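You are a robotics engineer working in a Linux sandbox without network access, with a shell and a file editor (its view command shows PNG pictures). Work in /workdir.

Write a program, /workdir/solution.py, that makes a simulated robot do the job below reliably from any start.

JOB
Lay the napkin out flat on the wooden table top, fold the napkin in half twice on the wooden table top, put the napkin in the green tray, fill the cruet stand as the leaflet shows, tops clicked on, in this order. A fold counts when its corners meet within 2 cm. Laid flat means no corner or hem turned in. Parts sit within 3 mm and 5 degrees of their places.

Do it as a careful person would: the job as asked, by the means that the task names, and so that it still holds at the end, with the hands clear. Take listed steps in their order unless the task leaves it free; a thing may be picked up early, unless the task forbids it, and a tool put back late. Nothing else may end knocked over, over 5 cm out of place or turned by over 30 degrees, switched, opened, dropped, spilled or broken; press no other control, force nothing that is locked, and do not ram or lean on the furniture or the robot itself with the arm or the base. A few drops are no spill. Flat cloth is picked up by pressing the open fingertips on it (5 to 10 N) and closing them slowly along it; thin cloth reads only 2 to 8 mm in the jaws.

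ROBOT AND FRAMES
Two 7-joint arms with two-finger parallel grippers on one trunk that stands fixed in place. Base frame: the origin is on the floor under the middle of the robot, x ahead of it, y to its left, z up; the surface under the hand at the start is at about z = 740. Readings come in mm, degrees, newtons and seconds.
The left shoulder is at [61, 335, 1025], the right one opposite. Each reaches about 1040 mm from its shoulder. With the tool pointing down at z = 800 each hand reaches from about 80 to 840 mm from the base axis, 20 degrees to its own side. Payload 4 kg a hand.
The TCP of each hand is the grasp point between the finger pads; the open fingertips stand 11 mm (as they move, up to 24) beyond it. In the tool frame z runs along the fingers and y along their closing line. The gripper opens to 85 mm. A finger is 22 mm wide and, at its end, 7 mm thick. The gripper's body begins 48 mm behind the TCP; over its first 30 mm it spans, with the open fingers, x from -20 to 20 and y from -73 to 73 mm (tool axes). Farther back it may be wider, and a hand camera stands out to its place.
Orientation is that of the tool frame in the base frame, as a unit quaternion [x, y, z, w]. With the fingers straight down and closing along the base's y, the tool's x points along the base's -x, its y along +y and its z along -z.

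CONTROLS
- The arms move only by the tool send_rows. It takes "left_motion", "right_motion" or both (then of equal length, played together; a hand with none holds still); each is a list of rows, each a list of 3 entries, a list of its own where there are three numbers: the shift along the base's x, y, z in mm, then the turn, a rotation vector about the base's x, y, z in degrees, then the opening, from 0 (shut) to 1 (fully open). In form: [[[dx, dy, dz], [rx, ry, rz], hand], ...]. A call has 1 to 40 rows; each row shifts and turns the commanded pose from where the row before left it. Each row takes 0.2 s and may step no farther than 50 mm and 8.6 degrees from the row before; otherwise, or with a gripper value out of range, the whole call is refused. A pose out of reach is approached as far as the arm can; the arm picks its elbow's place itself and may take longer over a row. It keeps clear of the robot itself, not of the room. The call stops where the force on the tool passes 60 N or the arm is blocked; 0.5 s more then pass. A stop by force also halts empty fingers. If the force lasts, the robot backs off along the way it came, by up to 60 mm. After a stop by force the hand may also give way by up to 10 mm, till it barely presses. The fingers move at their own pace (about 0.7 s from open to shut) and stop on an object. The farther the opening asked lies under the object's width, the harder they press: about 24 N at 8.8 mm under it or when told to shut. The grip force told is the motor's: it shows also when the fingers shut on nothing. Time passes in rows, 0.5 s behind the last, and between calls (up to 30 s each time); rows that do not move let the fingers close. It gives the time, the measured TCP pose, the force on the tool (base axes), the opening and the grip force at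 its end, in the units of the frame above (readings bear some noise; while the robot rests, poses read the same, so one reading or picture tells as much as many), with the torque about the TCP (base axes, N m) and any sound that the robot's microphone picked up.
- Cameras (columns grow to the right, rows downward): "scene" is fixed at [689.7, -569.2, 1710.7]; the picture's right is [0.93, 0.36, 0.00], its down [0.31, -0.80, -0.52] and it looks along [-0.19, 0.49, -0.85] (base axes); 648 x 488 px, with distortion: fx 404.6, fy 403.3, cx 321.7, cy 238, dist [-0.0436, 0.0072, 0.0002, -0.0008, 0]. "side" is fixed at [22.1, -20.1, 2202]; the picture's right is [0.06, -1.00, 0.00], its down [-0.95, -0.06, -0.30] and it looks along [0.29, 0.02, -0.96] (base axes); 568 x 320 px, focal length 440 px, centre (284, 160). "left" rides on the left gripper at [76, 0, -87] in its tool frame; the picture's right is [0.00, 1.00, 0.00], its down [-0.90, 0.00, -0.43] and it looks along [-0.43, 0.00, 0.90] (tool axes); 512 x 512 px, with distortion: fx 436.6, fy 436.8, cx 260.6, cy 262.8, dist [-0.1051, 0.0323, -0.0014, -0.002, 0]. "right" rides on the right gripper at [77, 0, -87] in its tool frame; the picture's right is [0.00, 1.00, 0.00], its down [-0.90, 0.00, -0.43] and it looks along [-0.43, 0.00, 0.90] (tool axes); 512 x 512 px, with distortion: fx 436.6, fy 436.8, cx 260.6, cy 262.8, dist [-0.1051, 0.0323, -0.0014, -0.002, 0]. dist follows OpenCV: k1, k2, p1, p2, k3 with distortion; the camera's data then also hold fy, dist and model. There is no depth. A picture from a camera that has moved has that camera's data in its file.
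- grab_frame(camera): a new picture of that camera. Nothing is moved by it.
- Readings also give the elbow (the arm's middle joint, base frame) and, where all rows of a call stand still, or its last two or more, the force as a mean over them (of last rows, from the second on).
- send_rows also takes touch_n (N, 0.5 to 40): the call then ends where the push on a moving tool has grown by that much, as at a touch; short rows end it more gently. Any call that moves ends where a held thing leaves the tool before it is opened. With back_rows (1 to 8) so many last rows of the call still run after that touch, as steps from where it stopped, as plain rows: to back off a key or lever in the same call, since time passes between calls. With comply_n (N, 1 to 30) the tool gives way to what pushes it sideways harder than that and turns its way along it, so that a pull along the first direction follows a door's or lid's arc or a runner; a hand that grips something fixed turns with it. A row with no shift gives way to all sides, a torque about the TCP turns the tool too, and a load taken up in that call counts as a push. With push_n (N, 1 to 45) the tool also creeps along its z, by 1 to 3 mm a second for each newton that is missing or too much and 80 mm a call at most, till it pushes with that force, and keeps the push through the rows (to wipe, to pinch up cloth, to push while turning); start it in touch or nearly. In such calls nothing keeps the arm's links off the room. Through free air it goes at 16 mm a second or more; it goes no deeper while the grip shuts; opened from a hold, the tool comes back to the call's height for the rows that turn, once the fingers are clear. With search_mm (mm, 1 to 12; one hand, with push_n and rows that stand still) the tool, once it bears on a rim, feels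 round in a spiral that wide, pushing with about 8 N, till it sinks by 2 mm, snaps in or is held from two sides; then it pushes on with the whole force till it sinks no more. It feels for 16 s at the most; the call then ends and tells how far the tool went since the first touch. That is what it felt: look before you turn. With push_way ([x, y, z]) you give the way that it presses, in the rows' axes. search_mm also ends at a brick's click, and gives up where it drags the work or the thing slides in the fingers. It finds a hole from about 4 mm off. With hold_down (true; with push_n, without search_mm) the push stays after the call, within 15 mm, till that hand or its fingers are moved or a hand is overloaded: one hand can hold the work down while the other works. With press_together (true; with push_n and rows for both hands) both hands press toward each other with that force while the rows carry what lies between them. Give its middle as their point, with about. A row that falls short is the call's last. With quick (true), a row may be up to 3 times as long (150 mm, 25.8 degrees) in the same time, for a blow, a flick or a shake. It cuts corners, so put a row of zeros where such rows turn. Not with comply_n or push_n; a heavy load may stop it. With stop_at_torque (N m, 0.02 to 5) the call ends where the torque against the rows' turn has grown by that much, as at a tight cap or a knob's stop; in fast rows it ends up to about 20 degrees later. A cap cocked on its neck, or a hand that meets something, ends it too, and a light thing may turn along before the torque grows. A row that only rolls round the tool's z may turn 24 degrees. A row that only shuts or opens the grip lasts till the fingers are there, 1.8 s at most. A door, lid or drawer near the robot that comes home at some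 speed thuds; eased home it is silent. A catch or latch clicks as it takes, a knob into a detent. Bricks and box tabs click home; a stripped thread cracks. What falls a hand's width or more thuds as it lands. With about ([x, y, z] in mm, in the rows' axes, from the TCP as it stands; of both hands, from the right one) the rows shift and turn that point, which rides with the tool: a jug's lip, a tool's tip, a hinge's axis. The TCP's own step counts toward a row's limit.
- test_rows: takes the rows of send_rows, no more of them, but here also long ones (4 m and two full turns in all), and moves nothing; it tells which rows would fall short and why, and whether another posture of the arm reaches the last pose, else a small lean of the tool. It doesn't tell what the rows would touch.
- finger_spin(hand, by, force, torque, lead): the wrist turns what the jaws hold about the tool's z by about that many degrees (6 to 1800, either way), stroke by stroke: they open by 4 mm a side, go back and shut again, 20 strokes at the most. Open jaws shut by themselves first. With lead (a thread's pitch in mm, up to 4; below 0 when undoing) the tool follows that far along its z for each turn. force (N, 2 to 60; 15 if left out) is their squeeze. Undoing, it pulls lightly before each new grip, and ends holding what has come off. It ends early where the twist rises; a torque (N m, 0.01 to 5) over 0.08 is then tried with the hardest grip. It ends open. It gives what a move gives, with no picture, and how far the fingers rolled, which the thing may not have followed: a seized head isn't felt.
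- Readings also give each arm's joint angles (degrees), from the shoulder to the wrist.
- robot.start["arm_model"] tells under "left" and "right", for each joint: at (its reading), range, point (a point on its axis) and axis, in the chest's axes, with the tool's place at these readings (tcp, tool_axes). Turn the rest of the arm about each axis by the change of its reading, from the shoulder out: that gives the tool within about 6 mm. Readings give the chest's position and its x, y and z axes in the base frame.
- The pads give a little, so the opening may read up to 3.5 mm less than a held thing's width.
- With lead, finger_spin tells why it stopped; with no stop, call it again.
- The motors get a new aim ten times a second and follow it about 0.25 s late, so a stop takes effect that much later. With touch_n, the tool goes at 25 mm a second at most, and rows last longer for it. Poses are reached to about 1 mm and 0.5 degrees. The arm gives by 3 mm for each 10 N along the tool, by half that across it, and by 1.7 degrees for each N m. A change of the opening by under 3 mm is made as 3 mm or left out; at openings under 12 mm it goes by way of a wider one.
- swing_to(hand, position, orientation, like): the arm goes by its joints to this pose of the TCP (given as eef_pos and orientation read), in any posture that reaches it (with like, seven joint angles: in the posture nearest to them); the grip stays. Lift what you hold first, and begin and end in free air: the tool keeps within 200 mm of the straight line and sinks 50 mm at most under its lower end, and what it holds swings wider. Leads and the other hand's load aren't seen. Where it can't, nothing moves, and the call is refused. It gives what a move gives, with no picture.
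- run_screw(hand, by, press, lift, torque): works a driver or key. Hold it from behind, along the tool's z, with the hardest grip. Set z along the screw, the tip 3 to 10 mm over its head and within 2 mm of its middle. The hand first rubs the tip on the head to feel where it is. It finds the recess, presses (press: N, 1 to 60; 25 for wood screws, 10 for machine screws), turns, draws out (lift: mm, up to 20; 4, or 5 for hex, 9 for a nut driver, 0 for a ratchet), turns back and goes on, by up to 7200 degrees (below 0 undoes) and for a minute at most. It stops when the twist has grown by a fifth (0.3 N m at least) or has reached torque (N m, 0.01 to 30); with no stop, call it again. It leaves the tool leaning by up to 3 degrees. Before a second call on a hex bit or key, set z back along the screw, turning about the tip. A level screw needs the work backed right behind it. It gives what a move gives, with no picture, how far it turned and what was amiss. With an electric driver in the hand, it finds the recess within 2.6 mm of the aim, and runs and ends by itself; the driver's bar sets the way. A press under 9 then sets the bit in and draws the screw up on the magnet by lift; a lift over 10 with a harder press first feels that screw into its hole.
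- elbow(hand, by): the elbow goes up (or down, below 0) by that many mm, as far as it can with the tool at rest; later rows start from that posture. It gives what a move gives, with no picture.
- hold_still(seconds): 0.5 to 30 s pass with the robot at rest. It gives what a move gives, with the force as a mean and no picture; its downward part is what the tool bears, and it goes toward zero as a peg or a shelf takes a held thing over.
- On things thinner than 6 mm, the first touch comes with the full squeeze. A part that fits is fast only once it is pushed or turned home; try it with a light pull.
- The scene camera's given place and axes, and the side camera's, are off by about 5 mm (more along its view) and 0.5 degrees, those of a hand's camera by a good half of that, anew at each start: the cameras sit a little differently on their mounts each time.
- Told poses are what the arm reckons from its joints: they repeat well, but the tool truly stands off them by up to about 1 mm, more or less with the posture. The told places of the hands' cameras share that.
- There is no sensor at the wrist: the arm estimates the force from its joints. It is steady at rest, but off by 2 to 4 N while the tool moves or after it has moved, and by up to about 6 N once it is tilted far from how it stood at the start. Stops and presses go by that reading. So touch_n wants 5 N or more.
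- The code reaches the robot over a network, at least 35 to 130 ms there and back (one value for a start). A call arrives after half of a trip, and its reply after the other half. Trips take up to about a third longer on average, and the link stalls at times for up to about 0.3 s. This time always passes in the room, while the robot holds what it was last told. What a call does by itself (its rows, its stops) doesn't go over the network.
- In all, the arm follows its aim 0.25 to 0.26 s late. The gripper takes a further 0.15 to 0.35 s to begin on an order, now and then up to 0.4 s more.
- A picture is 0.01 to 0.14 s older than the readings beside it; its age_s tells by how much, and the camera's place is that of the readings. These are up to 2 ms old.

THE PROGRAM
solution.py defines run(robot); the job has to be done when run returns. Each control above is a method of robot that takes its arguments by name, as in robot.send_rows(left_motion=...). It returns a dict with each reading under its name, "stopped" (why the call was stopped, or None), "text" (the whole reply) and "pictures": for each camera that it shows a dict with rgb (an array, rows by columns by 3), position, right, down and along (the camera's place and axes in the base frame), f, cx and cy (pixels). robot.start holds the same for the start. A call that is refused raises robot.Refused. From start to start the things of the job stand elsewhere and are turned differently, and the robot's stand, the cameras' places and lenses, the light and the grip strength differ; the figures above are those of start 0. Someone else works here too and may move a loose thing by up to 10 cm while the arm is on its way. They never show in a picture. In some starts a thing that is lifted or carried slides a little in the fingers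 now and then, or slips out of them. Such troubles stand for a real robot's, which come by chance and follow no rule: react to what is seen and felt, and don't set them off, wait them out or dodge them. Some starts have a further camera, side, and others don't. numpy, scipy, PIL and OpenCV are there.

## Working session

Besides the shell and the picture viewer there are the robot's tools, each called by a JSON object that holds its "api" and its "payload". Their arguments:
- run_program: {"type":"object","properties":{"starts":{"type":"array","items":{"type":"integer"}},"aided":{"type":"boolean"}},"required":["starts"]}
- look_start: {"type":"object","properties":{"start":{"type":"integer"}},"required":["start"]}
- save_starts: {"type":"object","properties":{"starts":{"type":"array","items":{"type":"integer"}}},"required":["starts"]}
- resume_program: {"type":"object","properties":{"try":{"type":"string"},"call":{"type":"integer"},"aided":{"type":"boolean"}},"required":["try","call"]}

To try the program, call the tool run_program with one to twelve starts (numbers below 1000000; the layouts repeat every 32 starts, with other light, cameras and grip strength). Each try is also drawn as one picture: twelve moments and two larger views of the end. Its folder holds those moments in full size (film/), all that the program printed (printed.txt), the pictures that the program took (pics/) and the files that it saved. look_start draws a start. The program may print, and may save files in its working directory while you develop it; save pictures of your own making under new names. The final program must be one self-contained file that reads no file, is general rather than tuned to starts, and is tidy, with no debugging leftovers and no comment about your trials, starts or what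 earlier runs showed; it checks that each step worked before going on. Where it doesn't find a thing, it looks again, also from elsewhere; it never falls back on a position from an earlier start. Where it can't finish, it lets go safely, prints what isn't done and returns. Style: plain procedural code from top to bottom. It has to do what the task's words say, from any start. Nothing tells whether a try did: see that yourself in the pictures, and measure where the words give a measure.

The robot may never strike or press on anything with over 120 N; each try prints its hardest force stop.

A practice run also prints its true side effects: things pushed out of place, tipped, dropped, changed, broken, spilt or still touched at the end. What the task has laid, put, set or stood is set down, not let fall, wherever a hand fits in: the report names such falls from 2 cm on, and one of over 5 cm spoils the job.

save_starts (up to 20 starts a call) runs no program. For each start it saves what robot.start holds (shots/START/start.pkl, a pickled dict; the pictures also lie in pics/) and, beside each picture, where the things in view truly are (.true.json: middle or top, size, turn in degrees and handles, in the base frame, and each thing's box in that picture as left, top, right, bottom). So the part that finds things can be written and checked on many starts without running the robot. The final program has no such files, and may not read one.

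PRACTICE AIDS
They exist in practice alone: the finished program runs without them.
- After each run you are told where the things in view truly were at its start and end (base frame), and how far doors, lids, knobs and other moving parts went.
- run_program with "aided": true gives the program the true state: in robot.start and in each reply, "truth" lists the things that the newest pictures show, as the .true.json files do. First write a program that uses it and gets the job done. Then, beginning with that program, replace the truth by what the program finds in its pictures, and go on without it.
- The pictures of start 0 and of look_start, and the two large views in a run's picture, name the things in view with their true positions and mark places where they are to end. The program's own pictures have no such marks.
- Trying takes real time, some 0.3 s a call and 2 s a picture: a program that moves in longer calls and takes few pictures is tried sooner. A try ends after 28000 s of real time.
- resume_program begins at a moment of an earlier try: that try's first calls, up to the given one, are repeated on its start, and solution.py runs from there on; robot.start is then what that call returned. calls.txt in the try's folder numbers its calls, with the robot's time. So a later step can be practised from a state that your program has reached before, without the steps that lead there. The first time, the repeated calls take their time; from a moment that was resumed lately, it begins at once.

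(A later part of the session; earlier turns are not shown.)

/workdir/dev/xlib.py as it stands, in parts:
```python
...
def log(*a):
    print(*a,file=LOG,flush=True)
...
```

```bash
cd /workdir; for s in 560 567; do echo == $s; grep -v '^    c' runs/082_start$s/log.txt | cut -c1-200 | head -130; done
```

```text
== 560
first_look  c0 t0
1 send_rows 5.6 l [ 451.  199. 1200.] [ 14.  15.  -7.  61.   2. 104.  -1.] r [ 449. -451. 1199.] [-35.  16. -27.  62.   7. 104.  -6.]
2 send_rows 7.0 l [ 539.  130. 1288.] [ 27.  17.  -5.  46.  14.  95. -28.] r [ 538. -500. 1289.] [-43.  16. -29.  49.   0.  93.  17.]
6 send_rows 10.8 l [ 480.  401. 1050.] [-6. 16.  5. 87. -2. 77. 11.] r [ 538. -500. 1289.] [-43.  16. -29.  49.   0.  92.  17.]
survey   c6 t11
8 send_rows 12.3 l [ 480.  400. 1050.] [-6. 16.  5. 86. -2. 77. 11.] r [ 564. -547. 1120.] [-39.  19. -23.  74.  10.  68.  -7.]
11 send_rows 14.7 l [ 480.  400. 1050.] [-6. 16.  5. 87. -2. 77. 11.] r [ 564. -208. 1119.] [-14.  17. -38.  81.  14.  66. -10.]
DONE first_look t15 real 32
14 send_rows 21.4 l [ 480.  400. 1050.] [-6. 16.  5. 87. -1. 77. 11.] r [ 711. -273.  962.] [ -2.  56. -26.  35.  21.  92. -13.]
  locate oil cruet x005 [ 672. -272.  802.] tilt 0 to 0 s0.82 err [-0.5 -0.5  0. ] tilt 0
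17 send_rows 23.4 l [ 480.  400. 1050.] [-6. 16.  5. 87. -2. 77. 11.] r [ 671. -272.  892.] [ -6.  51. -26.  60.  21.  73. -18.]
19 send_rows 25.4 l [ 480.  400. 1050.] [-6. 16.  5. 87. -2. 77. 11.] r [ 671. -272.  830.] [ -6.  56. -26.  63.  23.  66. -19.]
20 send_rows 26.6 l [ 480.  400. 1050.] [-6. 16.  5. 86. -2. 77. 11.] r [ 671. -271.  816.] [ -6.  56. -26.  65.  24.  64. -20.]
21 send_rows 28.5 l [ 480.  400. 1050.] [-6. 16.  5. 86. -2. 77. 11.] r [ 672. -271.  816.] [ -6.  56. -26.  65.  24.  64. -20.]
22 send_rows 29.7 l [ 480.  400. 1050.] [-6. 16.  5. 86. -2. 77. 11.] r [ 671. -271.  834.] [ -6.  55. -26.  64.  23.  66. -19.]
  took oil cruet foot [-0.2  0.  68.5] pitch 0 gf 38.9
set_aside oil cruet 50 c22 t30
24 send_rows 30.6 l [ 480.  401. 1050.] [-6. 16.  5. 86. -2. 77. 11.] r [ 651. -291.  834.] [ -9.  52. -26.  70.  23.  62. -18.]
25 send_rows 32.7 l [ 480.  400. 1050.] [-6. 16.  5. 86. -2. 77. 11.] r [ 651. -291.  817.] [ -9.  53. -25.  71.  23.  60. -19.]
  depth -3.0
26 send_rows 34.1 l [ 480.  400. 1050.] [-6. 16.  5. 86. -2. 77. 11.] r [ 651. -291.  817.] [ -9.  53. -25.  71.  23.  60. -19.]
27 send_rows 35.3 l [ 480.  400. 1050.] [-6. 16.  5. 86. -2. 77. 11.] r [ 650. -291.  871.] [ -9.  49. -26.  68.  21.  67. -17.]
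29 send_rows 37.0 l [ 480.  400. 1050.] [-6. 16.  5. 87. -2. 77. 11.] r [ 705. -154.  945.] [  9.  60. -26.  31.  23.  92.  -7.]
  locate cheese shaker x006 [ 667. -163.  776.] tilt 0 to 180 s0.73 err [-0.1 -0.9  0. ] tilt 0
32 send_rows 38.8 l [ 480.  400. 1050.] [-6. 16.  5. 86. -2. 77. 11.] r [ 667. -163.  849.] [  4.  56. -28.  58.  25.  70. -14.]
34 send_rows 40.3 l [ 480.  400. 1050.] [-6. 16.  5. 86. -2. 77. 11.] r [ 667. -163.  810.] [  4.  59. -27.  60.  25.  66. -14.]
35 send_rows 41.5 l [ 480.  400. 1050.] [-6. 16.  5. 87. -2. 77. 11.] r [ 666. -163.  799.] [  4.  60. -27.  61.  26.  65. -15.]
36 send_rows 43.2 l [ 480.  400. 1050.] [-6. 16.  5. 86. -2. 77. 11.] r [ 667. -163.  800.] [  4.  60. -27.  61.  26.  65. -15.]
37 send_rows 44.4 l [ 480.  400. 1050.] [-6. 16.  5. 86. -2. 77. 11.] r [ 667. -163.  818.] [  4.  58. -27.  60.  25.  67. -14.]
  took cheese shaker foot [-0.6 -0.  59.5] pitch 0 gf 39.3
set_aside cheese shaker 50 c37 t44
39 send_rows 47.5 l [ 480.  400. 1050.] [-6. 16.  5. 87. -2. 77. 11.] r [ 571. -324.  825.] [-16.  45. -29.  90.  26.  52.  -6.]
40 send_rows 49.6 l [ 480.  400. 1050.] [-6. 16.  5. 86. -2. 77. 11.] r [ 571. -322.  807.] [-16.  46. -28.  90.  26.  50.  -7.]
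  depth -3.3
41 send_rows 50.8 l [ 480.  400. 1050.] [-6. 16.  5. 86. -2. 77. 11.] r [ 571. -322.  807.] [-16.  46. -28.  90.  26.  50.  -7.]
42 send_rows 52.0 l [ 480.  400. 1050.] [-6. 16.  5. 86. -2. 77. 11.] r [ 570. -323.  862.] [-17.  42. -30.  88.  24.  57.  -4.]
uncover_stand  c42 t52
44 send_rows 54.0 l [ 480.  400. 1050.] [-6. 16.  5. 86. -2. 77. 11.] r [ 481. -430. 1050.] [-36.  20. -32.  84.  11.  79.   4.]
46 send_rows 57.9 l [ 417.  -80. 1148.] [ 52.  22. -15.  66.  29.  82. -67.] r [ 481. -430. 1050.] [-36.  20. -32.  84.  11.  79.   4.]
  SEE n007.png 0.37  st34 sides [148. 158. 270. 217.] z [ 0.  7.  1. 32.] top 800.0 mid [ 544. -114.]
49 send_rows 60.6 l [ 515.   13. 1131.] [ 21.  22. -17.  67.   2.  74. -40.] r [ 481. -430. 1050.] [-36.  20. -32.  84.  11.  79.   4.]
  corners 0.66/0.40(01):0@63 1.02/1.02(11):2@4 hems 11
slide_pressed   0 14 c50 t61
52 send_rows 65.8 l [631. -64. 815.] [ 32.  68. -10.  34.   9.  79. -38.] r [ 481. -430. 1050.] [-36.  20. -32.  84.  11.  79.   4.]
53 send_rows 68.2 l [631. -64. 769.] [ 32.  70. -10.  38.   9.  73. -38.] r [ 481. -430. 1050.] [-36.  20. -32.  84.  11.  79.   4.]
54 send_rows 70.0 l [633. -66. 766.] [ 32.  70. -10.  38.   9.  72. -38.] r [ 481. -430. 1050.] [-36.  20. -32.  84.  11.  79.   4.]
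55 send_rows 71.4 l [660. -41. 766.] [ 29.  72.  -9.  32.   9.  75. -35.] r [ 481. -430. 1050.] [-36.  20. -32.  84.  11.  79.   4.]
56 send_rows 72.6 l [660. -38. 819.] [ 30.  70.  -9.  29.   9.  82. -34.] r [ 481. -430. 1050.] [-36.  20. -32.  84.  11.  79.   4.]
58 send_rows 75.3 l [ 417.  -82. 1149.] [ 59.  22.  -4.  66.  24.  80. -64.] r [ 481. -430. 1050.] [-36.  20. -32.  84.  11.  79.   4.]
  SEE n009.png 0.38  st34 sides [152. 175. 287. 210.] z [ 1.  6.  1. 33.] top 797.0 mid [ 559. -105.]
61 send_rows 78.0 l [ 515.   12. 1131.] [ 28.  21.  -5.  68.  -3.  74. -36.] r [ 481. -430. 1050.] [-36.  20. -32.  84.  11.  79.   4.]
  corners 0.66/0.43(00):0@57 1.05/1.05(11):2@4 0.28/0.55(10):1@64 hems 13
slide_pressed   0 14 c62 t78
64 send_rows 83.2 l [657. -41. 815.] [ 31.  69.  -1.  30.   1.  81. -32.] r [ 481. -430. 1050.] [-36.  20. -32.  84.  11.  79.   4.]
65 send_rows 85.6 l [657. -42. 769.] [ 31.  72.  -1.  33.   1.  75. -32.] r [ 481. -430. 1050.] [-36.  20. -32.  84.  11.  79.   4.]
66 send_rows 87.4 l [657. -43. 766.] [ 32.  72.  -1.  33.   1.  75. -32.] r [ 481. -430. 1050.] [-36.  20. -32.  84.  11.  79.   4.]
67 send_rows 88.2 l [664. -38. 766.] [ 31.  73.  -1.  31.   1.  76. -31.] r [ 481. -430. 1050.] [-36.  20. -32.  84.  11.  79.   4.]
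68 send_rows 89.4 l [664. -35. 819.] [ 31.  70.  -1.  27.   1.  83. -31.] r [ 481. -430. 1050.] [-36.  20. -32.  84.  11.  79.   4.]
70 send_rows 92.1 l [ 416.  -82. 1149.] [ 65.  21.   5.  67.  20.  79. -62.] r [ 481. -430. 1050.] [-36.  20. -32.  84.  11.  79.   4.]
  SEE n011.png 0.38  st36 sides [162. 171. 287. 209.] z [ 1.  6.  1. 33.] top 796.0 mid [ 563. -103.]
73 send_rows 94.1 l [ 515.   12. 1131.] [ 34.  21.   4.  67.  -7.  75. -33.] r [ 481. -430. 1050.] [-36.  20. -32.  84.  11.  79.   4.]
  corners 0.66/0.41(00):0@57 1.05/1.05(11):2@4 0.22/0.59(10):1@64 hems 14
slide_pressed   0 14 c74 t94
76 send_rows 98.9 l [661. -36. 814.] [ 33.  69.   5.  31.  -5.  80. -30.] r [ 481. -430. 1050.] [-36.  20. -32.  84.  11.  79.   4.]
77 send_rows 101.3 l [661. -37. 769.] [ 32.  72.   5.  33.  -5.  76. -30.] r [ 481. -430. 1050.] [-36.  20. -32.  84.  11.  79.   4.]
78 send_rows 103.1 l [662. -38. 765.] [ 32.  72.   5.  33.  -5.  75. -30.] r [ 481. -430. 1050.] [-36.  20. -32.  84.  11.  79.   4.]
79 send_rows 103.9 l [668. -33. 765.] [ 32.  73.   5.  31.  -5.  76. -29.] r [ 481. -430. 1050.] [-36.  20. -32.  84.  11.  79.   4.]
80 send_rows 105.1 l [668. -30. 818.] [ 32.  70.   5.  27.  -5.  83. -29.] r [ 481. -430. 1050.] [-36.  20. -32.  84.  11.  79.   4.]
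82 send_rows 107.8 l [ 417.  -82. 1149.] [ 69.  21.  12.  67.  17.  79. -59.] r [ 481. -430. 1050.] [-36.  20. -32.  84.  11.  79.   4.]
  SEE n013.png 0.38  st30 sides [138. 169. 300. 221.] z [ 1.  6.  1. 33.] top 794.0 mid [ 571. -100.]
85 send_rows 110.6 l [ 514.   12. 1131.] [ 38.  21.  10.  68. -10.  75. -31.] r [ 481. -430. 1050.] [-36.  20. -32.  84.  11.  79.   4.]
  corners 0.65/0.40(00):0@56 1.05/1.05(11):2@3 hems 15
slide_pressed   0 14 c86 t111
88 send_rows 116.1 l [666. -33. 815.] [ 34.  70.  12.  29. -11.  82. -28.] r [ 481. -430. 1050.] [-36.  20. -32.  84.  11.  79.   4.]
89 send_rows 118.5 l [665. -32. 769.] [ 33.  72.  11.  32. -11.  77. -28.] r [ 481. -430. 1050.] [-36.  20. -32.  84.  11.  79.   4.]
90 send_rows 120.2 l [666. -33. 765.] [ 33.  72.  11.  32. -11.  76. -28.] r [ 481. -430. 1050.] [-36.  20. -32.  84.  11.  79.   4.]
91 send_rows 121.0 l [672. -29. 766.] [ 33.  73.  11.  31. -11.  77. -27.] r [ 481. -430. 1050.] [-36.  20. -32.  84.  11.  79.   4.]
92 send_rows 122.2 l [672. -26. 820.] [ 32.  70.  11.  26. -10.  84. -28.] r [ 481. -430. 1050.] [-36.  20. -32.  84.  11.  79.   4.]
94 send_rows 126.2 l [ 480.  399. 1049.] [ 1. 16. 14. 87. -4. 78. 14.] r [ 481. -430. 1050.] [-36.  20. -32.  84.  11.  79.   4.]
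survey  c94 t126
96 send_rows 127.7 l [ 480.  399. 1049.] [ 1. 16. 14. 87. -4. 78. 14.] r [ 564. -549. 1120.] [-40.  20. -24.  74.  10.  68.  -8.]
99 send_rows 130.2 l [ 480.  399. 1049.] [ 1. 16. 14. 87. -4. 78. 14.] r [ 564. -205. 1120.] [-14.  17. -39.  80.  14.  66. -11.]
102 send_rows 133.8 l [ 480.  401. 1050.] [ 1. 16. 15. 87. -4. 77. 14.] r [ 564. -205. 1120.] [-14.  17. -39.  81.  14.  66. -11.]
park_stand  c102 t134
104 send_rows 135.6 l [ 480.  401. 1050.] [ 1. 16. 15. 87. -4. 77. 14.] r [ 536. -166.  942.] [ -3.  36. -37.  83.  23.  68. -11.]
  stand x017 [ 501. -182.  746.] s0.31 err [ 0.8 -1.7  0.1] -1.4
107 send_rows 137.2 l [ 480.  401. 1050.] [ 1. 16. 15. 87. -4. 77. 14.] r [ 500. -181.  812.] [ -2.  42. -32. 100.  30.  46. -20.]
108 send_rows 138.4 l [ 480.  401. 1050.] [ 1. 16. 15. 87. -4. 77. 14.] r [ 501. -182.  788.] [ -1.  45. -30. 101.  31.  43. -21.]
109 send_rows 139.6 l [ 480.  401. 1050.] [ 1. 16. 15. 87. -4. 77. 14.] r [ 500. -182.  778.] [ -0.  46. -29. 102.  32.  41. -21.]
110 send_rows 141.5 l [ 480.  401. 1050.] [ 1. 16. 15. 87. -4. 77. 14.] r [ 500. -182.  778.] [  0.  46. -29. 102.  32.  41. -22.]
111 send_rows 142.7 l [ 480.  401. 1050.] [ 1. 16. 15. 87. -4. 77. 14.] r [ 501. -183.  793.] [ -1.  44. -30. 101.  31.  43. -20.]
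113 send_rows 145.0 l [ 480.  401. 1050.] [ 1. 16. 15. 87. -4. 77. 14.] r [ 442. -322.  797.] [-22.  37. -32. 117.  33.  35.  -8.]
114 send_rows 146.9 l [ 480.  401. 1050.] [ 1. 16. 15. 87. -4. 77. 14.] r [ 443. -323.  780.] [-20.  39. -29. 117.  35.  32.  -9.]
115 send_rows 148.1 l [ 480.  401. 1050.] [ 1. 16. 15. 87. -4. 77. 14.] r [ 444. -323.  780.] [-20.  39. -29. 117.  35.  33.  -9.]
116 send_rows 149.3 l [ 480.  401. 1050.] [ 1. 16. 15. 87. -4. 77. 14.] r [ 443. -323.  830.] [-24.  34. -35. 115.  29.  40.  -4.]
118 send_rows 150.6 l [ 480.  401. 1050.] [ 1. 16. 15. 87. -4. 77. 14.] r [ 480. -306.  944.] [-26.  27. -42.  99.  20.  61.   2.]
  stand x018 [ 445. -324.  748.] s0.35 err [ 0.7 -0.9  0. ] -0.1
DONE clear_work_area t151 real 288
121 send_rows 152.4 l [ 480.  401. 1050.] [ 1. 16. 15. 87. -4. 77. 14.] r [ 480. -430. 1050.] [-38.  21. -35.  84.  12.  78.   2.]
123 send_rows 155.9 l [ 417.  -21. 1149.] [ 50.  14. -10.  76.  25.  77. -62.] r [ 480. -430. 1050.] [-38.  21. -35.  84.  12.  78.   2.]
126 send_rows 157.8 l [ 463. -162. 1149.] [ 58.  38.  -8.  40.  28.  91. -61.] r [ 480. -430. 1050.] [-38.  21. -35.  85.  12.  78.   2.]
  SEE n020.png 0.63  st26 sides [285. 274. 170. 291.] z [ 1.  1.  7. 34.] top 791.0 mid [ 511. -160.]
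129 send_rows 162.3 l [ 517. -170.  814.] [ 43.  64. -14.  43.  13.  74. -53.] r [ 480. -430. 1050.] [-38.  21. -35.  85.  12.  78.   2.]
130 send_rows 164.7 l [ 517. -169.  769.] [ 43.  67. -13.  45.  13.  69. -53.] r [ 480. -430. 1050.] [-38.  21. -35.  85.  12.  78.   2.]
131 send_rows 166.7 l [ 518. -171.  762.] [ 43.  68. -13.  45.  13.  68. -53.] r [ 479. -430. 1050.] [-38.  21. -35.  85.  12.  78.   2.]
132 send_rows 174.3 l [ 519. -172.  766.] [ 43.  67. -13.  45.  13.  68. -53.] r [ 480. -430. 1050.] [-38.  21. -35.  85.  12.  78.   2.]
133 send_rows 175.3 l [ 517. -169.  770.] [ 43.  67. -13.  46.  13.  68. -53.] r [ 480. -430. 1050.] [-38.  21. -35.  85.  12.  78.   2.]
  pinch 50 l yaw 0 lean 0 o2.3
134 send_rows 180.9 l [422. 282. 805.] [  2.  31.  -7. 120.   8.  30. -15.] r [ 480. -430. 1050.] [-38.  20. -35.  85.  12.  78.   2.]
135 send_rows 182.5 l [422. 282. 805.] [  2.  31.  -7. 120.   8.  30. -15.] r [ 480. -430. 1050.] [-38.  21. -35.  85.  12.  78.   2.]
136 send_rows 183.9 l [423. 282. 895.] [ -1.  20. -11. 114.   6.  46. -13.] r [ 480. -430. 1050.] [-38.  21. -35.  84.  12.  78.   2.]
DONE dump t184 real 381
138 send_rows 185.8 l [ 480.  401. 1050.] [-15.  17.  -7.  86.   2.  77.   7.] r [ 480. -430. 1050.] [-38.  20. -35.  85.  12.  78.   2.]
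survey  c138 t186
140 send_rows 188.0 l [ 480.  400. 1050.] [-15.  17.  -7.  86.   2.  77.   7.] r [ 564. -548. 1120.] [-42.  20. -27.  74.  12.  68.  -8.]
143 send_rows 191.2 l [ 480.  400. 1050.] [-15.  17.  -7.  86.   2.  77.   7.] r [ 565. -209. 1121.] [-16.  18. -41.  80.  15.  67. -11.]
park_stand  c144 t191
146 send_rows 195.3 l [ 480.  400. 1050.] [-15.  17.  -7.  86.   2.  77.   7.] r [ 479. -308.  942.] [-25.  26. -40. 100.  19.  60.   3.]
  stand x023 [ 445. -324.  748.] s0.54 err [ 0.8 -0.8  0. ] -0.3
mount oil cruet c147 t195
149 send_rows 198.2 l [ 481.  400. 1050.] [-15.  17.  -7.  86.   2.  78.   8.] r [ 691. -293.  963.] [ -6.  52. -28.  44.  21.  87. -13.]
  locate oil cruet x024 [ 651. -292.  802.] tilt 0 to 0 s0.80 err [-0.1 -1.   0. ] tilt 0
152 send_rows 200.9 l [ 480.  400. 1050.] [-15.  17.  -7.  86.   2.  78.   8.] r [ 652. -292.  891.] [-10.  49. -29.  65.  23.  71. -18.]
154 send_rows 203.1 l [ 480.  400. 1050.] [-15.  17.  -7.  86.   2.  78.   8.] r [ 650. -292.  830.] [ -9.  53. -27.  70.  24.  63. -19.]
155 send_rows 204.5 l [ 480.  400. 1050.] [-15.  17.  -7.  86.   2.  78.   8.] r [ 651. -292.  816.] [ -9.  54. -26.  71.  24.  61. -20.]
156 send_rows 206.3 l [ 480.  400. 1050.] [-15.  17.  -7.  86.   2.  78.   8.] r [ 651. -292.  817.] [ -9.  54. -26.  71.  24.  61. -20.]
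157 send_rows 207.5 l [ 481.  400. 1050.] [-15.  17.  -7.  86.   2.  78.   8.] r [ 651. -292.  834.] [ -9.  52. -27.  70.  24.  63. -19.]
  took oil cruet foot [ 0.1  0.  68.8] pitch 0 gf 39.1
fit_in oil cruet c157 t208
159 send_rows 210.0 l [ 481.  400. 1050.] [-15.  17.  -7.  86.   2.  78.   8.] r [ 484. -313.  944.] [-24.  27. -38.  98.  18.  62.  -5.]
== 567
first_look  c0 t0
1 send_rows 5.6 l [ 450.  200. 1200.] [ 25.  14.  10.  62.  -2. 104.   3.] r [ 450. -450. 1200.] [-40.  17. -35.  61.  10. 105.  -8.]
2 send_rows 7.2 l [ 538.  129. 1289.] [ 37.  17.  12.  47.   8.  94. -24.] r [ 538. -500. 1288.] [-50.  17. -40.  50.   5.  91.  15.]
6 send_rows 10.2 l [ 479.  401. 1050.] [ 8. 16. 24. 87. -7. 77. 17.] r [ 538. -500. 1289.] [-50.  17. -40.  50.   5.  92.  15.]
survey   c6 t10
8 send_rows 11.9 l [ 479.  400. 1050.] [ 8. 16. 24. 87. -7. 78. 17.] r [ 582. -628. 1118.] [-48.  24. -30.  71.  16.  63. -10.]
11 send_rows 14.3 l [ 480.  400. 1050.] [ 8. 17. 24. 87. -7. 78. 17.] r [ 578. -305. 1118.] [-30.  14. -43.  86.  15.  59. -12.]
DONE first_look t14 real 32
14 send_rows 20.9 l [ 480.  400. 1050.] [ 8. 16. 24. 87. -7. 77. 17.] r [ 735. -232.  958.] [ -3.  53. -34.  46.  28.  78.  -6.]
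  locate oil cruet x005 [ 726. -239.  794.] tilt 0 to 0 s0.60 err [-2.  -0.5  0. ] tilt 0
17 send_rows 22.5 l [ 480.  400. 1050.] [ 8. 16. 24. 87. -7. 78. 17.] r [ 726. -238.  884.] [ -2.  63. -34.  39.  30.  84.  -4.]
19 send_rows 24.6 l [ 480.  400. 1050.] [ 8. 17. 24. 87. -7. 78. 17.] r [ 726. -239.  822.] [ -2.  66. -33.  44.  31.  76.  -6.]
20 send_rows 25.8 l [ 480.  400. 1050.] [ 8. 17. 24. 87. -7. 78. 17.] r [ 726. -238.  808.] [ -2.  66. -33.  45.  31.  75.  -6.]
21 send_rows 27.7 l [ 480.  400. 1050.] [ 8. 17. 24. 87. -7. 78. 17.] r [ 726. -238.  809.] [ -2.  66. -33.  45.  31.  75.  -6.]
22 send_rows 28.9 l [ 480.  400. 1050.] [ 8. 17. 24. 87. -7. 78. 17.] r [ 726. -238.  827.] [ -2.  65. -33.  44.  30.  77.  -5.]
  took oil cruet foot [-0.3  0.  69. ] pitch 0 gf 31.3
set_aside oil cruet 50 c22 t29
24 send_rows 32.1 l [ 480.  400. 1050.] [ 8. 17. 24. 87. -7. 78. 17.] r [ 642. -404.  835.] [-24.  53. -34.  71.  30.  64.   2.]
25 send_rows 34.2 l [ 480.  400. 1050.] [ 8. 17. 24. 87. -7. 78. 17.] r [ 642. -404.  817.] [-24.  55. -34.  72.  31.  62.   2.]
  depth -4.9
26 send_rows 35.4 l [ 480.  400. 1050.] [ 8. 17. 24. 87. -7. 78. 17.] r [ 642. -404.  817.] [-24.  55. -34.  72.  31.  62.   2.]
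27 send_rows 36.6 l [ 480.  400. 1050.] [ 8. 17. 24. 87. -7. 78. 17.] r [ 642. -404.  872.] [-24.  51. -35.  69.  28.  68.   4.]
29 send_rows 38.4 l [ 480.  400. 1050.] [ 8. 16. 24. 87. -7. 78. 17.] r [ 732. -347.  954.] [ -7.  61. -29.  27.  25.  95.  -6.]
  locate cheese shaker x006 [ 692. -348.  784.] tilt 0 to 0 s0.69 err [-2.3 -0.2  0. ] tilt 0
32 send_rows 40.3 l [ 480.  400. 1050.] [ 8. 17. 24. 87. -7. 78. 17.] r [ 690. -348.  856.] [-14.  57. -31.  56.  27.  73. -13.]
34 send_rows 41.8 l [ 480.  400. 1050.] [ 8. 17. 24. 87. -7. 78. 17.] r [ 692. -348.  820.] [-14.  59. -30.  59.  27.  68. -13.]
35 send_rows 43.0 l [ 480.  400. 1050.] [ 8. 17. 24. 87. -7. 78. 17.] r [ 692. -348.  806.] [-14.  60. -30.  59.  27.  67. -13.]
36 send_rows 45.0 l [ 480.  400. 1050.] [ 8. 17. 24. 87. -7. 78. 17.] r [ 692. -348.  806.] [-14.  60. -30.  59.  27.  67. -13.]
37 send_rows 46.2 l [ 480.  400. 1050.] [ 8. 17. 24. 87. -7. 78. 17.] r [ 691. -348.  824.] [-14.  59. -30.  59.  27.  68. -13.]
  took cheese shaker foot [-0.2  0.  58.5] pitch 0 gf 32.0
set_aside cheese shaker 50 c37 t46
39 send_rows 49.5 l [ 480.  400. 1050.] [ 8. 16. 24. 87. -7. 78. 17.] r [ 491. -452.  824.] [-37.  39. -32. 103.  28.  46.  -9.]
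40 send_rows 51.6 l [ 480.  400. 1050.] [ 8. 17. 24. 87. -7. 78. 17.] r [ 490. -451.  807.] [-36.  41. -30. 104.  29.  43. -10.]
  depth -4.8
41 send_rows 52.8 l [ 480.  400. 1050.] [ 8. 17. 24. 87. -7. 78. 17.] r [ 490. -452.  807.] [-36.  41. -30. 104.  29.  43. -10.]
42 send_rows 54.0 l [ 480.  400. 1050.] [ 8. 17. 24. 87. -7. 78. 17.] r [ 490. -451.  862.] [-38.  36. -33. 101.  25.  51.  -6.]
uncover_stand  c42 t54
44 send_rows 55.6 l [ 480.  400. 1050.] [ 8. 17. 24. 87. -7. 78. 17.] r [ 480. -430. 1049.] [-41.  22. -40.  84.  14.  79.   0.]
46 send_rows 59.0 l [ 463. -168. 1149.] [ 65.  39.  10.  38.  15.  90. -56.] r [ 480. -430. 1050.] [-41.  22. -40.  84.  14.  79.   0.]
49 send_rows 60.4 l [ 505. -173. 1139.] [ 64.  33.  11.  53.  17.  70. -60.] r [ 480. -430. 1049.] [-41.  22. -40.  84.  14.  79.   0.]
  SEE n008.png 0.37  st37 sides [141. 133. 274. 232.] z [ 1.  4.  1. 36.] top 792.0 mid [ 625. -231.]
52 send_rows 62.5 l [ 500.  -40. 1096.] [ 47.  10.   6. 101.   2.  28. -49.] r [ 480. -430. 1050.] [-41.  22. -40.  84.  14.  79.   0.]
  corners 0.53/0.07(10):2@135 0.99/1.01(11):2@1 -0.04/0.38(10):1@59 hems 9
slide_pressed   0 14 c53 t62
55 send_rows 67.5 l [ 709. -223.  813.] [ 55.  76.  21.  28.  15.  53. -61.] r [ 480. -431. 1050.] [-41.  22. -40.  84.  14.  79.   0.]
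56 send_rows 69.8 l [ 709. -222.  771.] [ 55.  79.  21.  30.  15.  48. -63.] r [ 480. -430. 1050.] [-41.  22. -40.  84.  14.  79.   0.]
57 send_rows 71.6 l [ 716. -223.  767.] [ 55.  80.  21.  27.  15.  49. -63.] r [ 480. -430. 1050.] [-41.  22. -40.  84.  14.  79.   0.]
58 send_rows 73.2 l [ 756. -197.  769.] [ 55.  81.  28.  34.  19.  40. -69.] r [ 480. -430. 1050.] [-41.  22. -40.  84.  14.  79.   0.]
59 send_rows 74.5 l [ 756. -197.  829.] [ 55.  75.  26.  34.  18.  43. -65.] r [ 480. -430. 1050.] [-41.  22. -40.  84.  14.  79.   0.]
61 send_rows 78.0 l [ 464. -168. 1148.] [ 67.  39.  16.  38.  10.  90. -54.] r [ 480. -431. 1050.] [-41.  22. -40.  84.  14.  79.   0.]
64 send_rows 80.2 l [ 522. -180. 1139.] [ 65.  37.  17.  48.  12.  72. -56.] r [ 480. -431. 1050.] [-41.  22. -40.  84.  14.  79.   0.]
  SEE n011.png 0.39  st44 sides [117. 147. 314. 255.] z [ 1.  2.  1. 44.] top 788.0 mid [ 652. -228.]
67 send_rows 84.1 l [ 480.  401. 1050.] [10. 17. 27. 87. -8. 78. 18.] r [ 480. -431. 1050.] [-41.  22. -40.  84.  14.  79.   0.]
park_stand  c67 t84
69 send_rows 86.2 l [ 480.  400. 1050.] [10. 17. 27. 87. -8. 78. 18.] r [ 538. -287.  944.] [-23.  37. -47.  87.  28.  69.  15.]
  stand x012 [ 511. -317.  748.] s0.44 err [-1.4 -0.7  0. ] 0.4
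72 send_rows 87.8 l [ 480.  400. 1050.] [10. 17. 27. 87. -8. 78. 18.] r [ 510. -317.  814.] [-24.  44. -40. 103.  37.  48.  10.]
73 send_rows 89.0 l [ 480.  400. 1050.] [10. 17. 27. 87. -8. 78. 18.] r [ 510. -317.  791.] [-23.  46. -38. 104.  39.  44.   8.]
74 send_rows 90.2 l [ 480.  400. 1050.] [10. 17. 27. 87. -8. 78. 18.] r [ 511. -316.  779.] [-22.  47. -37. 104.  40.  43.   7.]
75 send_rows 92.1 l [ 480.  400. 1050.] [10. 17. 27. 87. -8. 78. 18.] r [ 511. -316.  779.] [-22.  47. -37. 104.  40.  43.   7.]
76 send_rows 93.3 l [ 480.  400. 1050.] [10. 17. 27. 87. -8. 78. 18.] r [ 511. -316.  795.] [-23.  45. -38. 104.  39.  45.   9.]
78 send_rows 99.8 l [ 480.  400. 1050.] [10. 17. 27. 87. -8. 78. 18.] r [ 483. -644.  788.] [-59.  54. -41.  88.  40.  54.  50.]
79 send_rows 100.8 l [ 480.  400. 1050.] [10. 17. 27. 87. -8. 78. 18.] r [ 482. -644.  790.] [-59.  54. -41.  88.  40.  54.  51.]
80 send_rows 102.2 l [ 480.  400. 1050.] [10. 17. 27. 87. -8. 78. 18.] r [ 482. -644.  790.] [-59.  53. -41.  88.  40.  54.  50.]
81 send_rows 103.4 l [ 480.  400. 1050.] [10. 17. 27. 87. -8. 78. 18.] r [ 482. -644.  840.] [-60.  49. -43.  86.  37.  60.  53.]
83 send_rows 106.5 l [ 480.  400. 1050.] [10. 17. 27. 87. -8. 78. 18.] r [ 510. -672.  954.] [-50.  41. -24.  67.  16.  75. -19.]
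  stand x013 [ 494. -656.  740.] s0.49 err [-0.9  1.4  0. ] 0.2
DONE clear_work_area t106 real 195
86 send_rows 109.2 l [ 480.  400. 1050.] [10. 17. 27. 87. -8. 78. 18.] r [ 480. -432. 1050.] [-42.  22. -41.  84.  14.  79.   0.]
88 send_rows 113.1 l [ 464. -107. 1148.] [ 64.  29.  11.  55.  15.  82. -54.] r [ 480. -431. 1050.] [-41.  22. -41.  84.  14.  79.  -0.]
91 send_rows 115.4 l [ 518. -174. 1139.] [ 64.  35.  12.  50.  16.  72. -59.] r [ 480. -431. 1050.] [-41.  22. -41.  84.  14.  79.  -0.]
  SEE n015.png 0.4  st27 sides [133. 179. 299. 221.] z [ 1.  3.  1. 10.] top 787.0 mid [ 641. -232.]
94 send_rows 119.1 l [ 627. -220.  815.] [ 53.  71.   9.  32.  11.  63. -55.] r [ 480. -431. 1050.] [-41.  22. -41.  84.  14.  79.  -0.]
95 send_rows 121.8 l [ 625. -222.  773.] [ 54.  73.  10.  34.  11.  59. -57.] r [ 480. -431. 1050.] [-41.  22. -41.  84.  14.  79.  -0.]
96 send_rows 123.8 l [ 631. -222.  765.] [ 53.  75.  10.  32.  11.  59. -57.] r [ 480. -431. 1050.] [-41.  22. -41.  84.  14.  79.  -0.]
97 send_rows 131.6 l [ 632. -222.  768.] [ 54.  74.  10.  32.  11.  58. -57.] r [ 480. -431. 1050.] [-41.  22. -41.  84.  14.  79.  -0.]
98 send_rows 132.6 l [ 630. -221.  773.] [ 53.  74.  10.  32.  11.  60. -56.] r [ 480. -431. 1050.] [-41.  22. -41.  84.  14.  79.  -0.]
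  pinch 50 l yaw 0 lean 24 o3.2
99 send_rows 139.0 l [477. 214. 804.] [ 15.  36.  -1. 108.   0.  36. -15.] r [ 480. -431. 1050.] [-41.  22. -41.  84.  14.  79.  -0.]
100 send_rows 141.1 l [476. 215. 804.] [ 15.  36.  -1. 108.   0.  36. -15.] r [ 480. -431. 1050.] [-41.  22. -41.  84.  14.  79.  -0.]
101 send_rows 142.7 l [476. 215. 894.] [ 15.  26.  -1. 103.   0.  51. -15.] r [ 480. -431. 1050.] [-41.  22. -41.  84.  14.  79.  -0.]
DONE dump t143 real 312
103 send_rows 144.8 l [ 479.  400. 1049.] [-7. 16.  4. 87. -1. 77. 11.] r [ 480. -431. 1050.] [-41.  22. -41.  84.  14.  79.  -0.]
survey  c103 t145
105 send_rows 147.4 l [ 479.  400. 1049.] [-7. 16.  4. 86. -1. 77. 11.] r [ 582. -627. 1118.] [-49.  24. -32.  71.  17.  63. -11.]
108 send_rows 149.8 l [ 479.  400. 1049.] [-7. 16.  4. 86. -1. 77. 11.] r [ 577. -304. 1119.] [-31.  14. -44.  86.  15.  59. -12.]
park_stand  c109 t150
111 send_rows 154.1 l [ 479.  400. 1049.] [-7. 16.  4. 86. -1. 77. 11.] r [ 522. -684.  936.] [-49.  44. -23.  64.  16.  74. -18.]
  stand x018 [ 494. -656.  740.] s0.50 err [-1.2  0.7  0. ] 0.2
mount oil cruet c112 t154
114 send_rows 156.7 l [ 479.  400. 1049.] [-7. 16.  4. 86. -1. 77. 11.] r [ 681. -403.  962.] [-17.  51. -31.  48.  24.  86.  -4.]
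  locate oil cruet x019 [ 642. -403.  802.] tilt 0 to 0 s0.76 err [-2.1  0.7  0. ] tilt 0
117 send_rows 158.6 l [ 480.  400. 1049.] [-7. 16.  4. 86. -1. 77. 11.] r [ 642. -403.  891.] [-22.  49. -32.  67.  25.  70.  -9.]
119 send_rows 161.7 l [ 480.  400. 1049.] [-7. 16.  4. 86. -1. 77. 11.] r [ 642. -404.  831.] [-22.  53. -30.  71.  26.  63. -10.]
120 send_rows 162.8 l [ 480.  400. 1049.] [-7. 16.  4. 86. -1. 77. 11.] r [ 642. -404.  815.] [-22.  54. -29.  72.  27.  61. -10.]
121 send_rows 165.2 l [ 480.  400. 1049.] [-7. 16.  4. 86. -1. 77. 11.] r [ 643. -404.  815.] [-22.  54. -29.  72.  27.  61. -10.]
122 send_rows 166.4 l [ 480.  400. 1049.] [-7. 16.  4. 86. -1. 77. 11.] r [ 642. -404.  834.] [-22.  53. -30.  71.  26.  63.  -9.]
  took oil cruet foot [-0.5 -0.  67.1] pitch 0 gf 31.1
fit_in oil cruet c122 t166
124 send_rows 168.6 l [ 480.  400. 1049.] [-6. 16.  4. 86. -1. 77. 11.] r [ 528. -676.  935.] [-49.  44. -26.  65.  19.  74.  -6.]
  stand x020 [ 494. -656.  740.] s0.50 err [-1.2  0.7  0. ] 0.2
127 send_rows 170.2 l [ 480.  400. 1049.] [-7. 16.  4. 86. -1. 77. 11.] r [ 529. -623.  861.] [-46.  45. -25.  78.  20.  61. -12.]
129 send_rows 171.5 l [ 480.  400. 1049.] [-7. 16.  4. 86. -1. 77. 11.] r [ 529. -623.  840.] [-45.  47. -24.  80.  20.  58. -13.]
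130 send_rows 173.3 l [ 480.  400. 1049.] [-7. 16.  4. 86. -1. 77. 11.] r [ 529. -624.  830.] [-45.  48. -23.  80.  20.  56. -13.]
131 send_rows 190.5 l [ 480.  400. 1049.] [-7. 16.  4. 86. -1. 77. 11.] r [ 532. -618.  830.] [-43.  48. -22.  79.  19.  57. -13.]
132 send_rows 192.1 l [ 480.  400. 1049.] [-7. 16.  4. 86. -1. 77. 11.] r [ 534. -617.  866.] [-43.  45. -22.  77.  18.  61. -12.]
134 send_rows 193.4 l [ 480.  400. 1049.] [-7. 16.  4. 86. -1. 77. 11.] r [ 528. -677.  936.] [-47.  44. -22.  64.  16.  75.  -4.]
  stand x021 [ 494. -656.  740.] s0.50 err [-2.2 -5.3  0. ] 3.2
137 send_rows 195.1 l [ 480.  400. 1049.] [-7. 16.  4. 86. -1. 77. 11.] r [ 527. -622.  862.] [-45.  45. -23.  79.  18.  60. -11.]
139 send_rows 196.4 l [ 480.  400. 1049.] [-7. 16.  4. 86. -1. 77. 11.] r [ 527. -624.  850.] [-44.  46. -22.  79.  19.  59. -12.]
140 send_rows 197.6 l [ 480.  400. 1049.] [-7. 16.  4. 86. -1. 77. 11.] r [ 527. -624.  850.] [-44.  46. -22.  79.  18.  59. -11.]
141 send_rows 203.5 l [ 480.  400. 1049.] [-7. 16.  4. 86. -1. 77. 11.] r [ 529. -621.  830.] [-44.  47. -22.  81.  18.  55. -11.]
142 send_rows 205.1 l [ 480.  400. 1049.] [-7. 16.  4. 86. -1. 77. 11.] r [ 529. -622.  869.] [-44.  44. -22.  78.  17.  60. -10.]
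144 send_rows 206.2 l [ 480.  400. 1049.] [-7. 16.  4. 86. -1. 77. 11.] r [ 528. -676.  936.] [-47.  44. -22.  64.  15.  74.  -3.]
  stand x022 [ 494. -656.  740.] s0.50 err [-0.2 -5.3  0. ] 3.2
147 send_rows 207.8 l [ 480.  400. 1049.] [-7. 16.  4. 86. -1. 77. 11.] r [ 532. -622.  861.] [-44.  45. -22.  78.  17.  60. -11.]
149 send_rows 208.9 l [ 480.  400. 1049.] [-7. 16.  4. 86. -1. 77. 11.] r [ 531. -624.  841.] [-44.  46. -21.  79.  18.  58. -11.]
150 send_rows 210.7 l [ 480.  400. 1049.] [-7. 16.  4. 86. -1. 77. 11.] r [ 531. -624.  830.] [-43.  47. -20.  80.  18.  56. -11.]
151 send_rows 227.9 l [ 480.  400. 1049.] [-7. 16.  4. 86. -1. 77. 11.] r [ 526. -622.  830.] [-43.  46. -19.  82.  17.  55. -11.]
152 send_rows 229.6 l [ 480.  400. 1049.] [-7. 16.  4. 86. -1. 77. 11.] r [ 525. -617.  864.] [-43.  44. -20.  80.  16.  59. -10.]
  LOST in fit_in
  LOST in mount
recover False c152 t230
set_aside oil cruet c152 t230
154 send_rows 232.5 l [ 480.  400. 1049.] [-7. 16.  4. 86. -1. 77. 11.] r [ 651. -387.  834.] [-14.  51. -18.  69.  16.  62. -34.]
155 send_rows 233.7 l [ 480.  400. 1049.] [-7. 16.  4. 86. -1. 77. 11.] r [ 651. -388.  833.] [-14.  51. -17.  69.  15.  62. -34.]
  depth 20.7
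156 send_rows 234.9 l [ 480.  400. 1049.] [-7. 16.  4. 86. -1. 77. 11.] r [ 651. -388.  833.] [-14.  51. -17.  69.  15.  62. -34.]
157 send_rows 236.1 l [ 480.  400. 1049.] [-7. 16.  4. 86. -1. 77. 11.] r [ 650. -388.  887.] [-14.  48. -18.  66.  14.  69. -33.]
158 send_rows 237.3 l [ 480.  400. 1049.] [-7. 16.  4. 86. -1. 77. 11.] r [ 650. -388.  888.] [-14.  48. -18.  66.  14.  69. -33.]
```

```bash
cd /workdir; cat > dev/sl.sh <<'EOF'
#!/bin/bash
# sl.sh RUN START [from-regex] : filtered log
f=$(ls -d /workdir/runs/$1_start$2)/log.txt
grep -vE '^[0-9]+ (send_rows|elbow|swing_to|hold_still)' $f | cut -c1-${W:-170}
EOF
chmod +x dev/sl.sh; dev/sl.sh 082 560 | grep -v '^    c' | sed -n '/DONE dump/,$p' | grep -vE '^  (stand|depth|took)' | head -90; echo; dev/sl.sh 082 567 | sed -n '/^fit_in oil/,$p' | head -60
```

```text
DONE dump t184 real 381
survey  c138 t186
park_stand  c144 t191
mount oil cruet c147 t195
  locate oil cruet x024 [ 651. -292.  802.] tilt 0 to 0 s0.80 err [-0.1 -1.   0. ] tilt 0
fit_in oil cruet c157 t208
  PLACED oil cruet true-seat [1.1 0.5 0. ] tilt 0
  sits oil cruet True
mount vinegar cruet c173 t223
  locate vinegar cruet x028 [ 812. -366.  794.] tilt 0 to 0 s0.70 err [ 0.6 -1.   0. ] tilt 0
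fit_in vinegar cruet c183 t234
  PLACED vinegar cruet true-seat [-1.2 -0.3  0. ] tilt 0
  sits vinegar cruet True
mount cheese shaker c199 t248
  locate cheese shaker x032 [ 571. -323.  784.] tilt 0 to 180 s0.78 err [-1.  -1.2  0. ] tilt 0
fit_in cheese shaker c209 t257
  PLACED cheese shaker true-seat [-1.   0.1  0. ] tilt 0
  sits cheese shaker True
mount chili shaker c225 t275
  locate chili shaker x036 [ 765. -442.  776.] tilt 0 to 0 s0.76 err [-1.6  0.3  0. ] tilt 0
fit_in chili shaker c235 t286
  PLACED chili shaker true-seat [-1.8  1.8  0. ] tilt 0
  sits chili shaker True
mount first pourer c252 t319
  locate first pourer x040 [ 508. -428.  760.] tilt 99 to -164 s0.82 err [ 2.6 -0.1 -0.8] tilt 90
lay_ready first pourer c262 t329
  locate first pourer x041 [ 502. -102.  753.] tilt 90 to -83 s0.85 err [1.7 0.4 0. ] tilt 90
    elbow [  3.  47. -59.  82.  41.  74.  35.] -> [ 22.  36. -18.  82.  12.  64.  58.]
fit_in first pourer c278 t351
    elbow [-26.  64. -46. 101. -10.  32. 106.] -> [ -5.  53.  -9. 102. -56.  48. 143.]
  LOST in fit_in
  LOST in mount
recover False c308 t401
set_aside first pourer c308 t401
survey  c316 t414
mount first pourer c322 t421
  locate first pourer x047 [497. -95. 753.] tilt 90 to -151 s0.84 err [ 0.9 -0.7  0. ] tilt 90
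fit_in first pourer c332 t433
  LOST in fit_in
  LOST in mount
recover False c361 t484
set_aside first pourer c361 t484
survey  c369 t497
mount first pourer c375 t504
  locate first pourer x053 [503. -95. 753.] tilt 90 to -150 s0.82 err [ 0.1 -1.   0. ] tilt 90
fit_in first pourer c385 t517
    elbow [  -6.   59.  -45.  137.  156.   56. -133.] -> [  12.   49.  -19.  137.  172.   50. -161.]
press_home first pourer c397 t532
    elbow [  63.   42.   90.  111.  136.  -74. -159.] -> [  59.   30.   73.  111.  148.  -64. -174.]
  PLACED first pourer true-seat [ 2.4 -0.5 -2. ] tilt 0
mount second pourer c407 t543
    elbow [  48.   39.   83.   97.  141.  -81. -160.] -> [  40.   27.   61.   97.  155.  -71. -175.]
  locate second pourer x056 [ 452. -501.  753.] tilt 90 to -141 s0.86 err [ 0.4 -0.6  0. ] tilt 90
fit_in second pourer c418 t556
press_home second pourer c428 t569
    elbow [  26.   54.   55.   67.  149. -106. -155.] -> [  10.   47.   16.   66.  170.  -99. -174.]
    elbow [  51.   44.   83.  100.  136.  -78. -166.] -> [  47.   36.   70.   99.  144.  -71. -174.]
  PLACED second pourer true-seat [ 0.1  0.9 -1. ] tilt 0
mount first top c438 t579
CRASH ~~~~~~~^^^^^^^^^^^^^^^^^^^^^^^^^^^^^^^^^^^^^^^^^^^^^^
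  File "solution.py", line 2156, in attempt
    step(*arguments)
    ~~~~^^^^^^^^^^^^
  File "solution.py", line 1238, in persist
    return step(*arguments)
  File "solution.py", line 2201, in g
    try: r=f(*a,**k)
           ~^^^^^^^^
  File "solution.py", line 1265, in mount
    held = name not in state["placed"] and pick_up(name, True)
                                           ~~~~~~~^^^^^^^^^^^^
  File "solution.py", line 1151, in pick_up
    locate(name, yaw_and_lean(plans[0][0][1])[0] if plans else bearing("right", middle_of(name)))
    ~~~~~~^^^^^^^^^^^^^^^^^^^^^^^^^^^^^^^^^^^^^^^^^^^^^^^^^^^^^^^^^^^^^^^^^^^^^^^^^^^^^^^^^^^^^^^
  File "solution.py", line 2290, in capped
    if state['reply']['clock']>560: raise RuntimeError('time cap')
                                    ^^^^^^^^^^^^^^^^^^^^^^^^^^^^^^
RuntimeError: time cap

    elbow [  48.   38.   83.   97.  141.  -80. -165.] -> [  45.   31.   71.   97.  150.  -74. -174.]

fit_in oil cruet c122 t166
  stand x020 [ 494. -656.  740.] s0.50 err [-1.2  0.7  0. ] 0.2
    c130 t173 r[ 529.4 -623.9  829.7] F[-1. -1.  2.] o44.4 {'touch_n': 7}  the force on the tool changed by as much as w  
    c131 t190 r[ 532.2 -618.2  829.8] F[-6. -0.  7.] o44.4 {'push_n': 10, 'search_mm': 5, 'push_way': [0, 0, -1]}  ['the right tool went since the first touch: [2.9, 5.6,
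  stand x021 [ 494. -656.  740.] s0.50 err [-2.2 -5.3  0. ] 3.2
    c140 t198 r[ 526.7 -624.   850.3] F[-2. -1.  3.] o44.4 {'touch_n': 7}  the force on the tool changed by as much as w  
    c141 t204 r[ 528.8 -621.3  829.5] F[-2. -1.  1.] o44.4 {'push_n': 10, 'search_mm': 5, 'push_way': [0, 0, -1]}  it sank and bears again, or is held from two  ['the rig
  stand x022 [ 494. -656.  740.] s0.50 err [-0.2 -5.3  0. ] 3.2
    c150 t211 r[ 531.4 -623.9  829.9] F[-0. -3.  2.] o44.4 {'touch_n': 7}  the force on the tool changed by as much as w  
    c151 t228 r[ 525.9 -622.3  829.9] F[-1. -5.  8.] o44.4 {'push_n': 10, 'search_mm': 5, 'push_way': [0, 0, -1]}  ['the right tool went since the first touch: [-5.5, 1.8
  LOST in fit_in
  LOST in mount
recover False c152 t230
set_aside oil cruet c152 t230
    c155 t234 r[ 650.7 -388.   832.8] F[-0. -2.  0.] o44.4 {'touch_n': 6}  the force on the tool changed by as much as w  
  depth 20.7
    c156 t235 r[ 650.7 -388.   832.9] F[-0. -2.  0.] o57.7    
    c158 t237 r[ 650.5 -388.2  887.5] F[-0. -1.  1.] o69.6    
survey  c160 t241
mount oil cruet c166 t246
  locate oil cruet x025 [ 649. -389.  802.] tilt 0 to 0 s0.74 err [-1.7  0.4  0. ] tilt 0
    c174 t254 r[ 649.3 -389.   815.3] F[-0. -1.  0.] o67.3 {'touch_n': 9}   
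    c175 t256 r[ 649.3 -389.1  815.5] F[-0. -1.  0.] o44.7    
  took oil cruet foot [ 0.  -0.  67.5] pitch 0 gf 0.0
fit_in oil cruet c176 t257
  stand x027 [ 489. -650.  740.] s0.35 err [-1.2  1.1  0. ] -0.2
    c187 t267 r[ 526.1 -619.8  836. ] F[-2. -1.  1.] o39.7 {'touch_n': 7}  the force on the tool changed by as much as w  
    c188 t284 r[ 520.6 -616.   836.9] F[-1. -5.  5.] o38.3 {'push_n': 10, 'search_mm': 5, 'push_way': [0, 0, -1]}  ['the right tool went since the first touch: [-5.2, 3.5
  stand x028 [ 489. -650.  740.] s0.35 err [ 2.8 -3.9  0. ] 0.8
    c197 t291 r[ 524.1 -619.2  854. ] F[-1. -0. -2.] o38.0 {'touch_n': 7}  the force on the tool changed by as much as w  
    c198 t309 r[ 516.9 -618.9  838.6] F[ 1. -4.  8.] o36.5 {'push_n': 10, 'search_mm': 5, 'push_way': [0, 0, -1]}  ['the right tool went since the first touch: [-6.0, 0.1
  stand x029 [ 489. -650.  740.] s0.35 err [ 6.8 -1.9  0. ] 1.8
    c207 t316 r[ 530.6 -621.   859.5] F[-2. -1.  2.] o36.0 {'touch_n': 7}  the force on the tool changed by as much as w  
    c208 t333 r[ 524.  -622.7  860.9] F[ 0. -1.  7.] o33.6 {'push_n': 10, 'search_mm': 5, 'push_way': [0, 0, -1]}  ['the right tool went since the first touch: [-5.8, -2.
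  LOST in fit_in
  LOST in mount
recover False c209 t335
    c210 t336 r[ 522.3 -621.6  896.9] F[-1. -1. -3.] o49.9    
survey  c212 t340
mount oil cruet c218 t345
survey  c218 t345
recover True c239 t387
    c240 t396 r[ 706.7 -766.3 1113.2] F[-1. -1. -0.] o85.3    
survey  c244 t402
mount oil cruet c250 t407
survey  c250 t407
recover True c271 t448
    c272 t457 r[ 706.5 -766.1 1113.6] F[-2. -2.  2.] o85.3    
survey  c276 t464
mount oil cruet c282 t469
survey  c282 t469
Not done: mounting the oil cruet (not found: oil cruet)
mount vinegar cruet c303 t512
  locate vinegar cruet x057 [ 846. -483.  794.] tilt 0 to -0 s0.58 err [-1.3  0.3  0. ] tilt 0
    c311 t528 r[ 842.5 -480.2  807.4] F[ 0. -1.  0.] o67.3 {'touch_n': 9}   
    c312 t531 r[ 842.4 -480.7  807.3] F[0. 0. 2.] o44.4    
  took vinegar cruet foot [-19.2   0.   64.6] pitch 20 gf 31.8
fit_in vinegar cruet c313 t532
  stand x058 [ 481. -648.  740.] s0.43 err [-2.4  2.3  0. ] 0.4
    c321 t541 r[ 508.1 -683.3  812.3] F[-4. -2. -0.] o44.4 {'touch_n': 7}  the force on the tool changed by as much as w  
```

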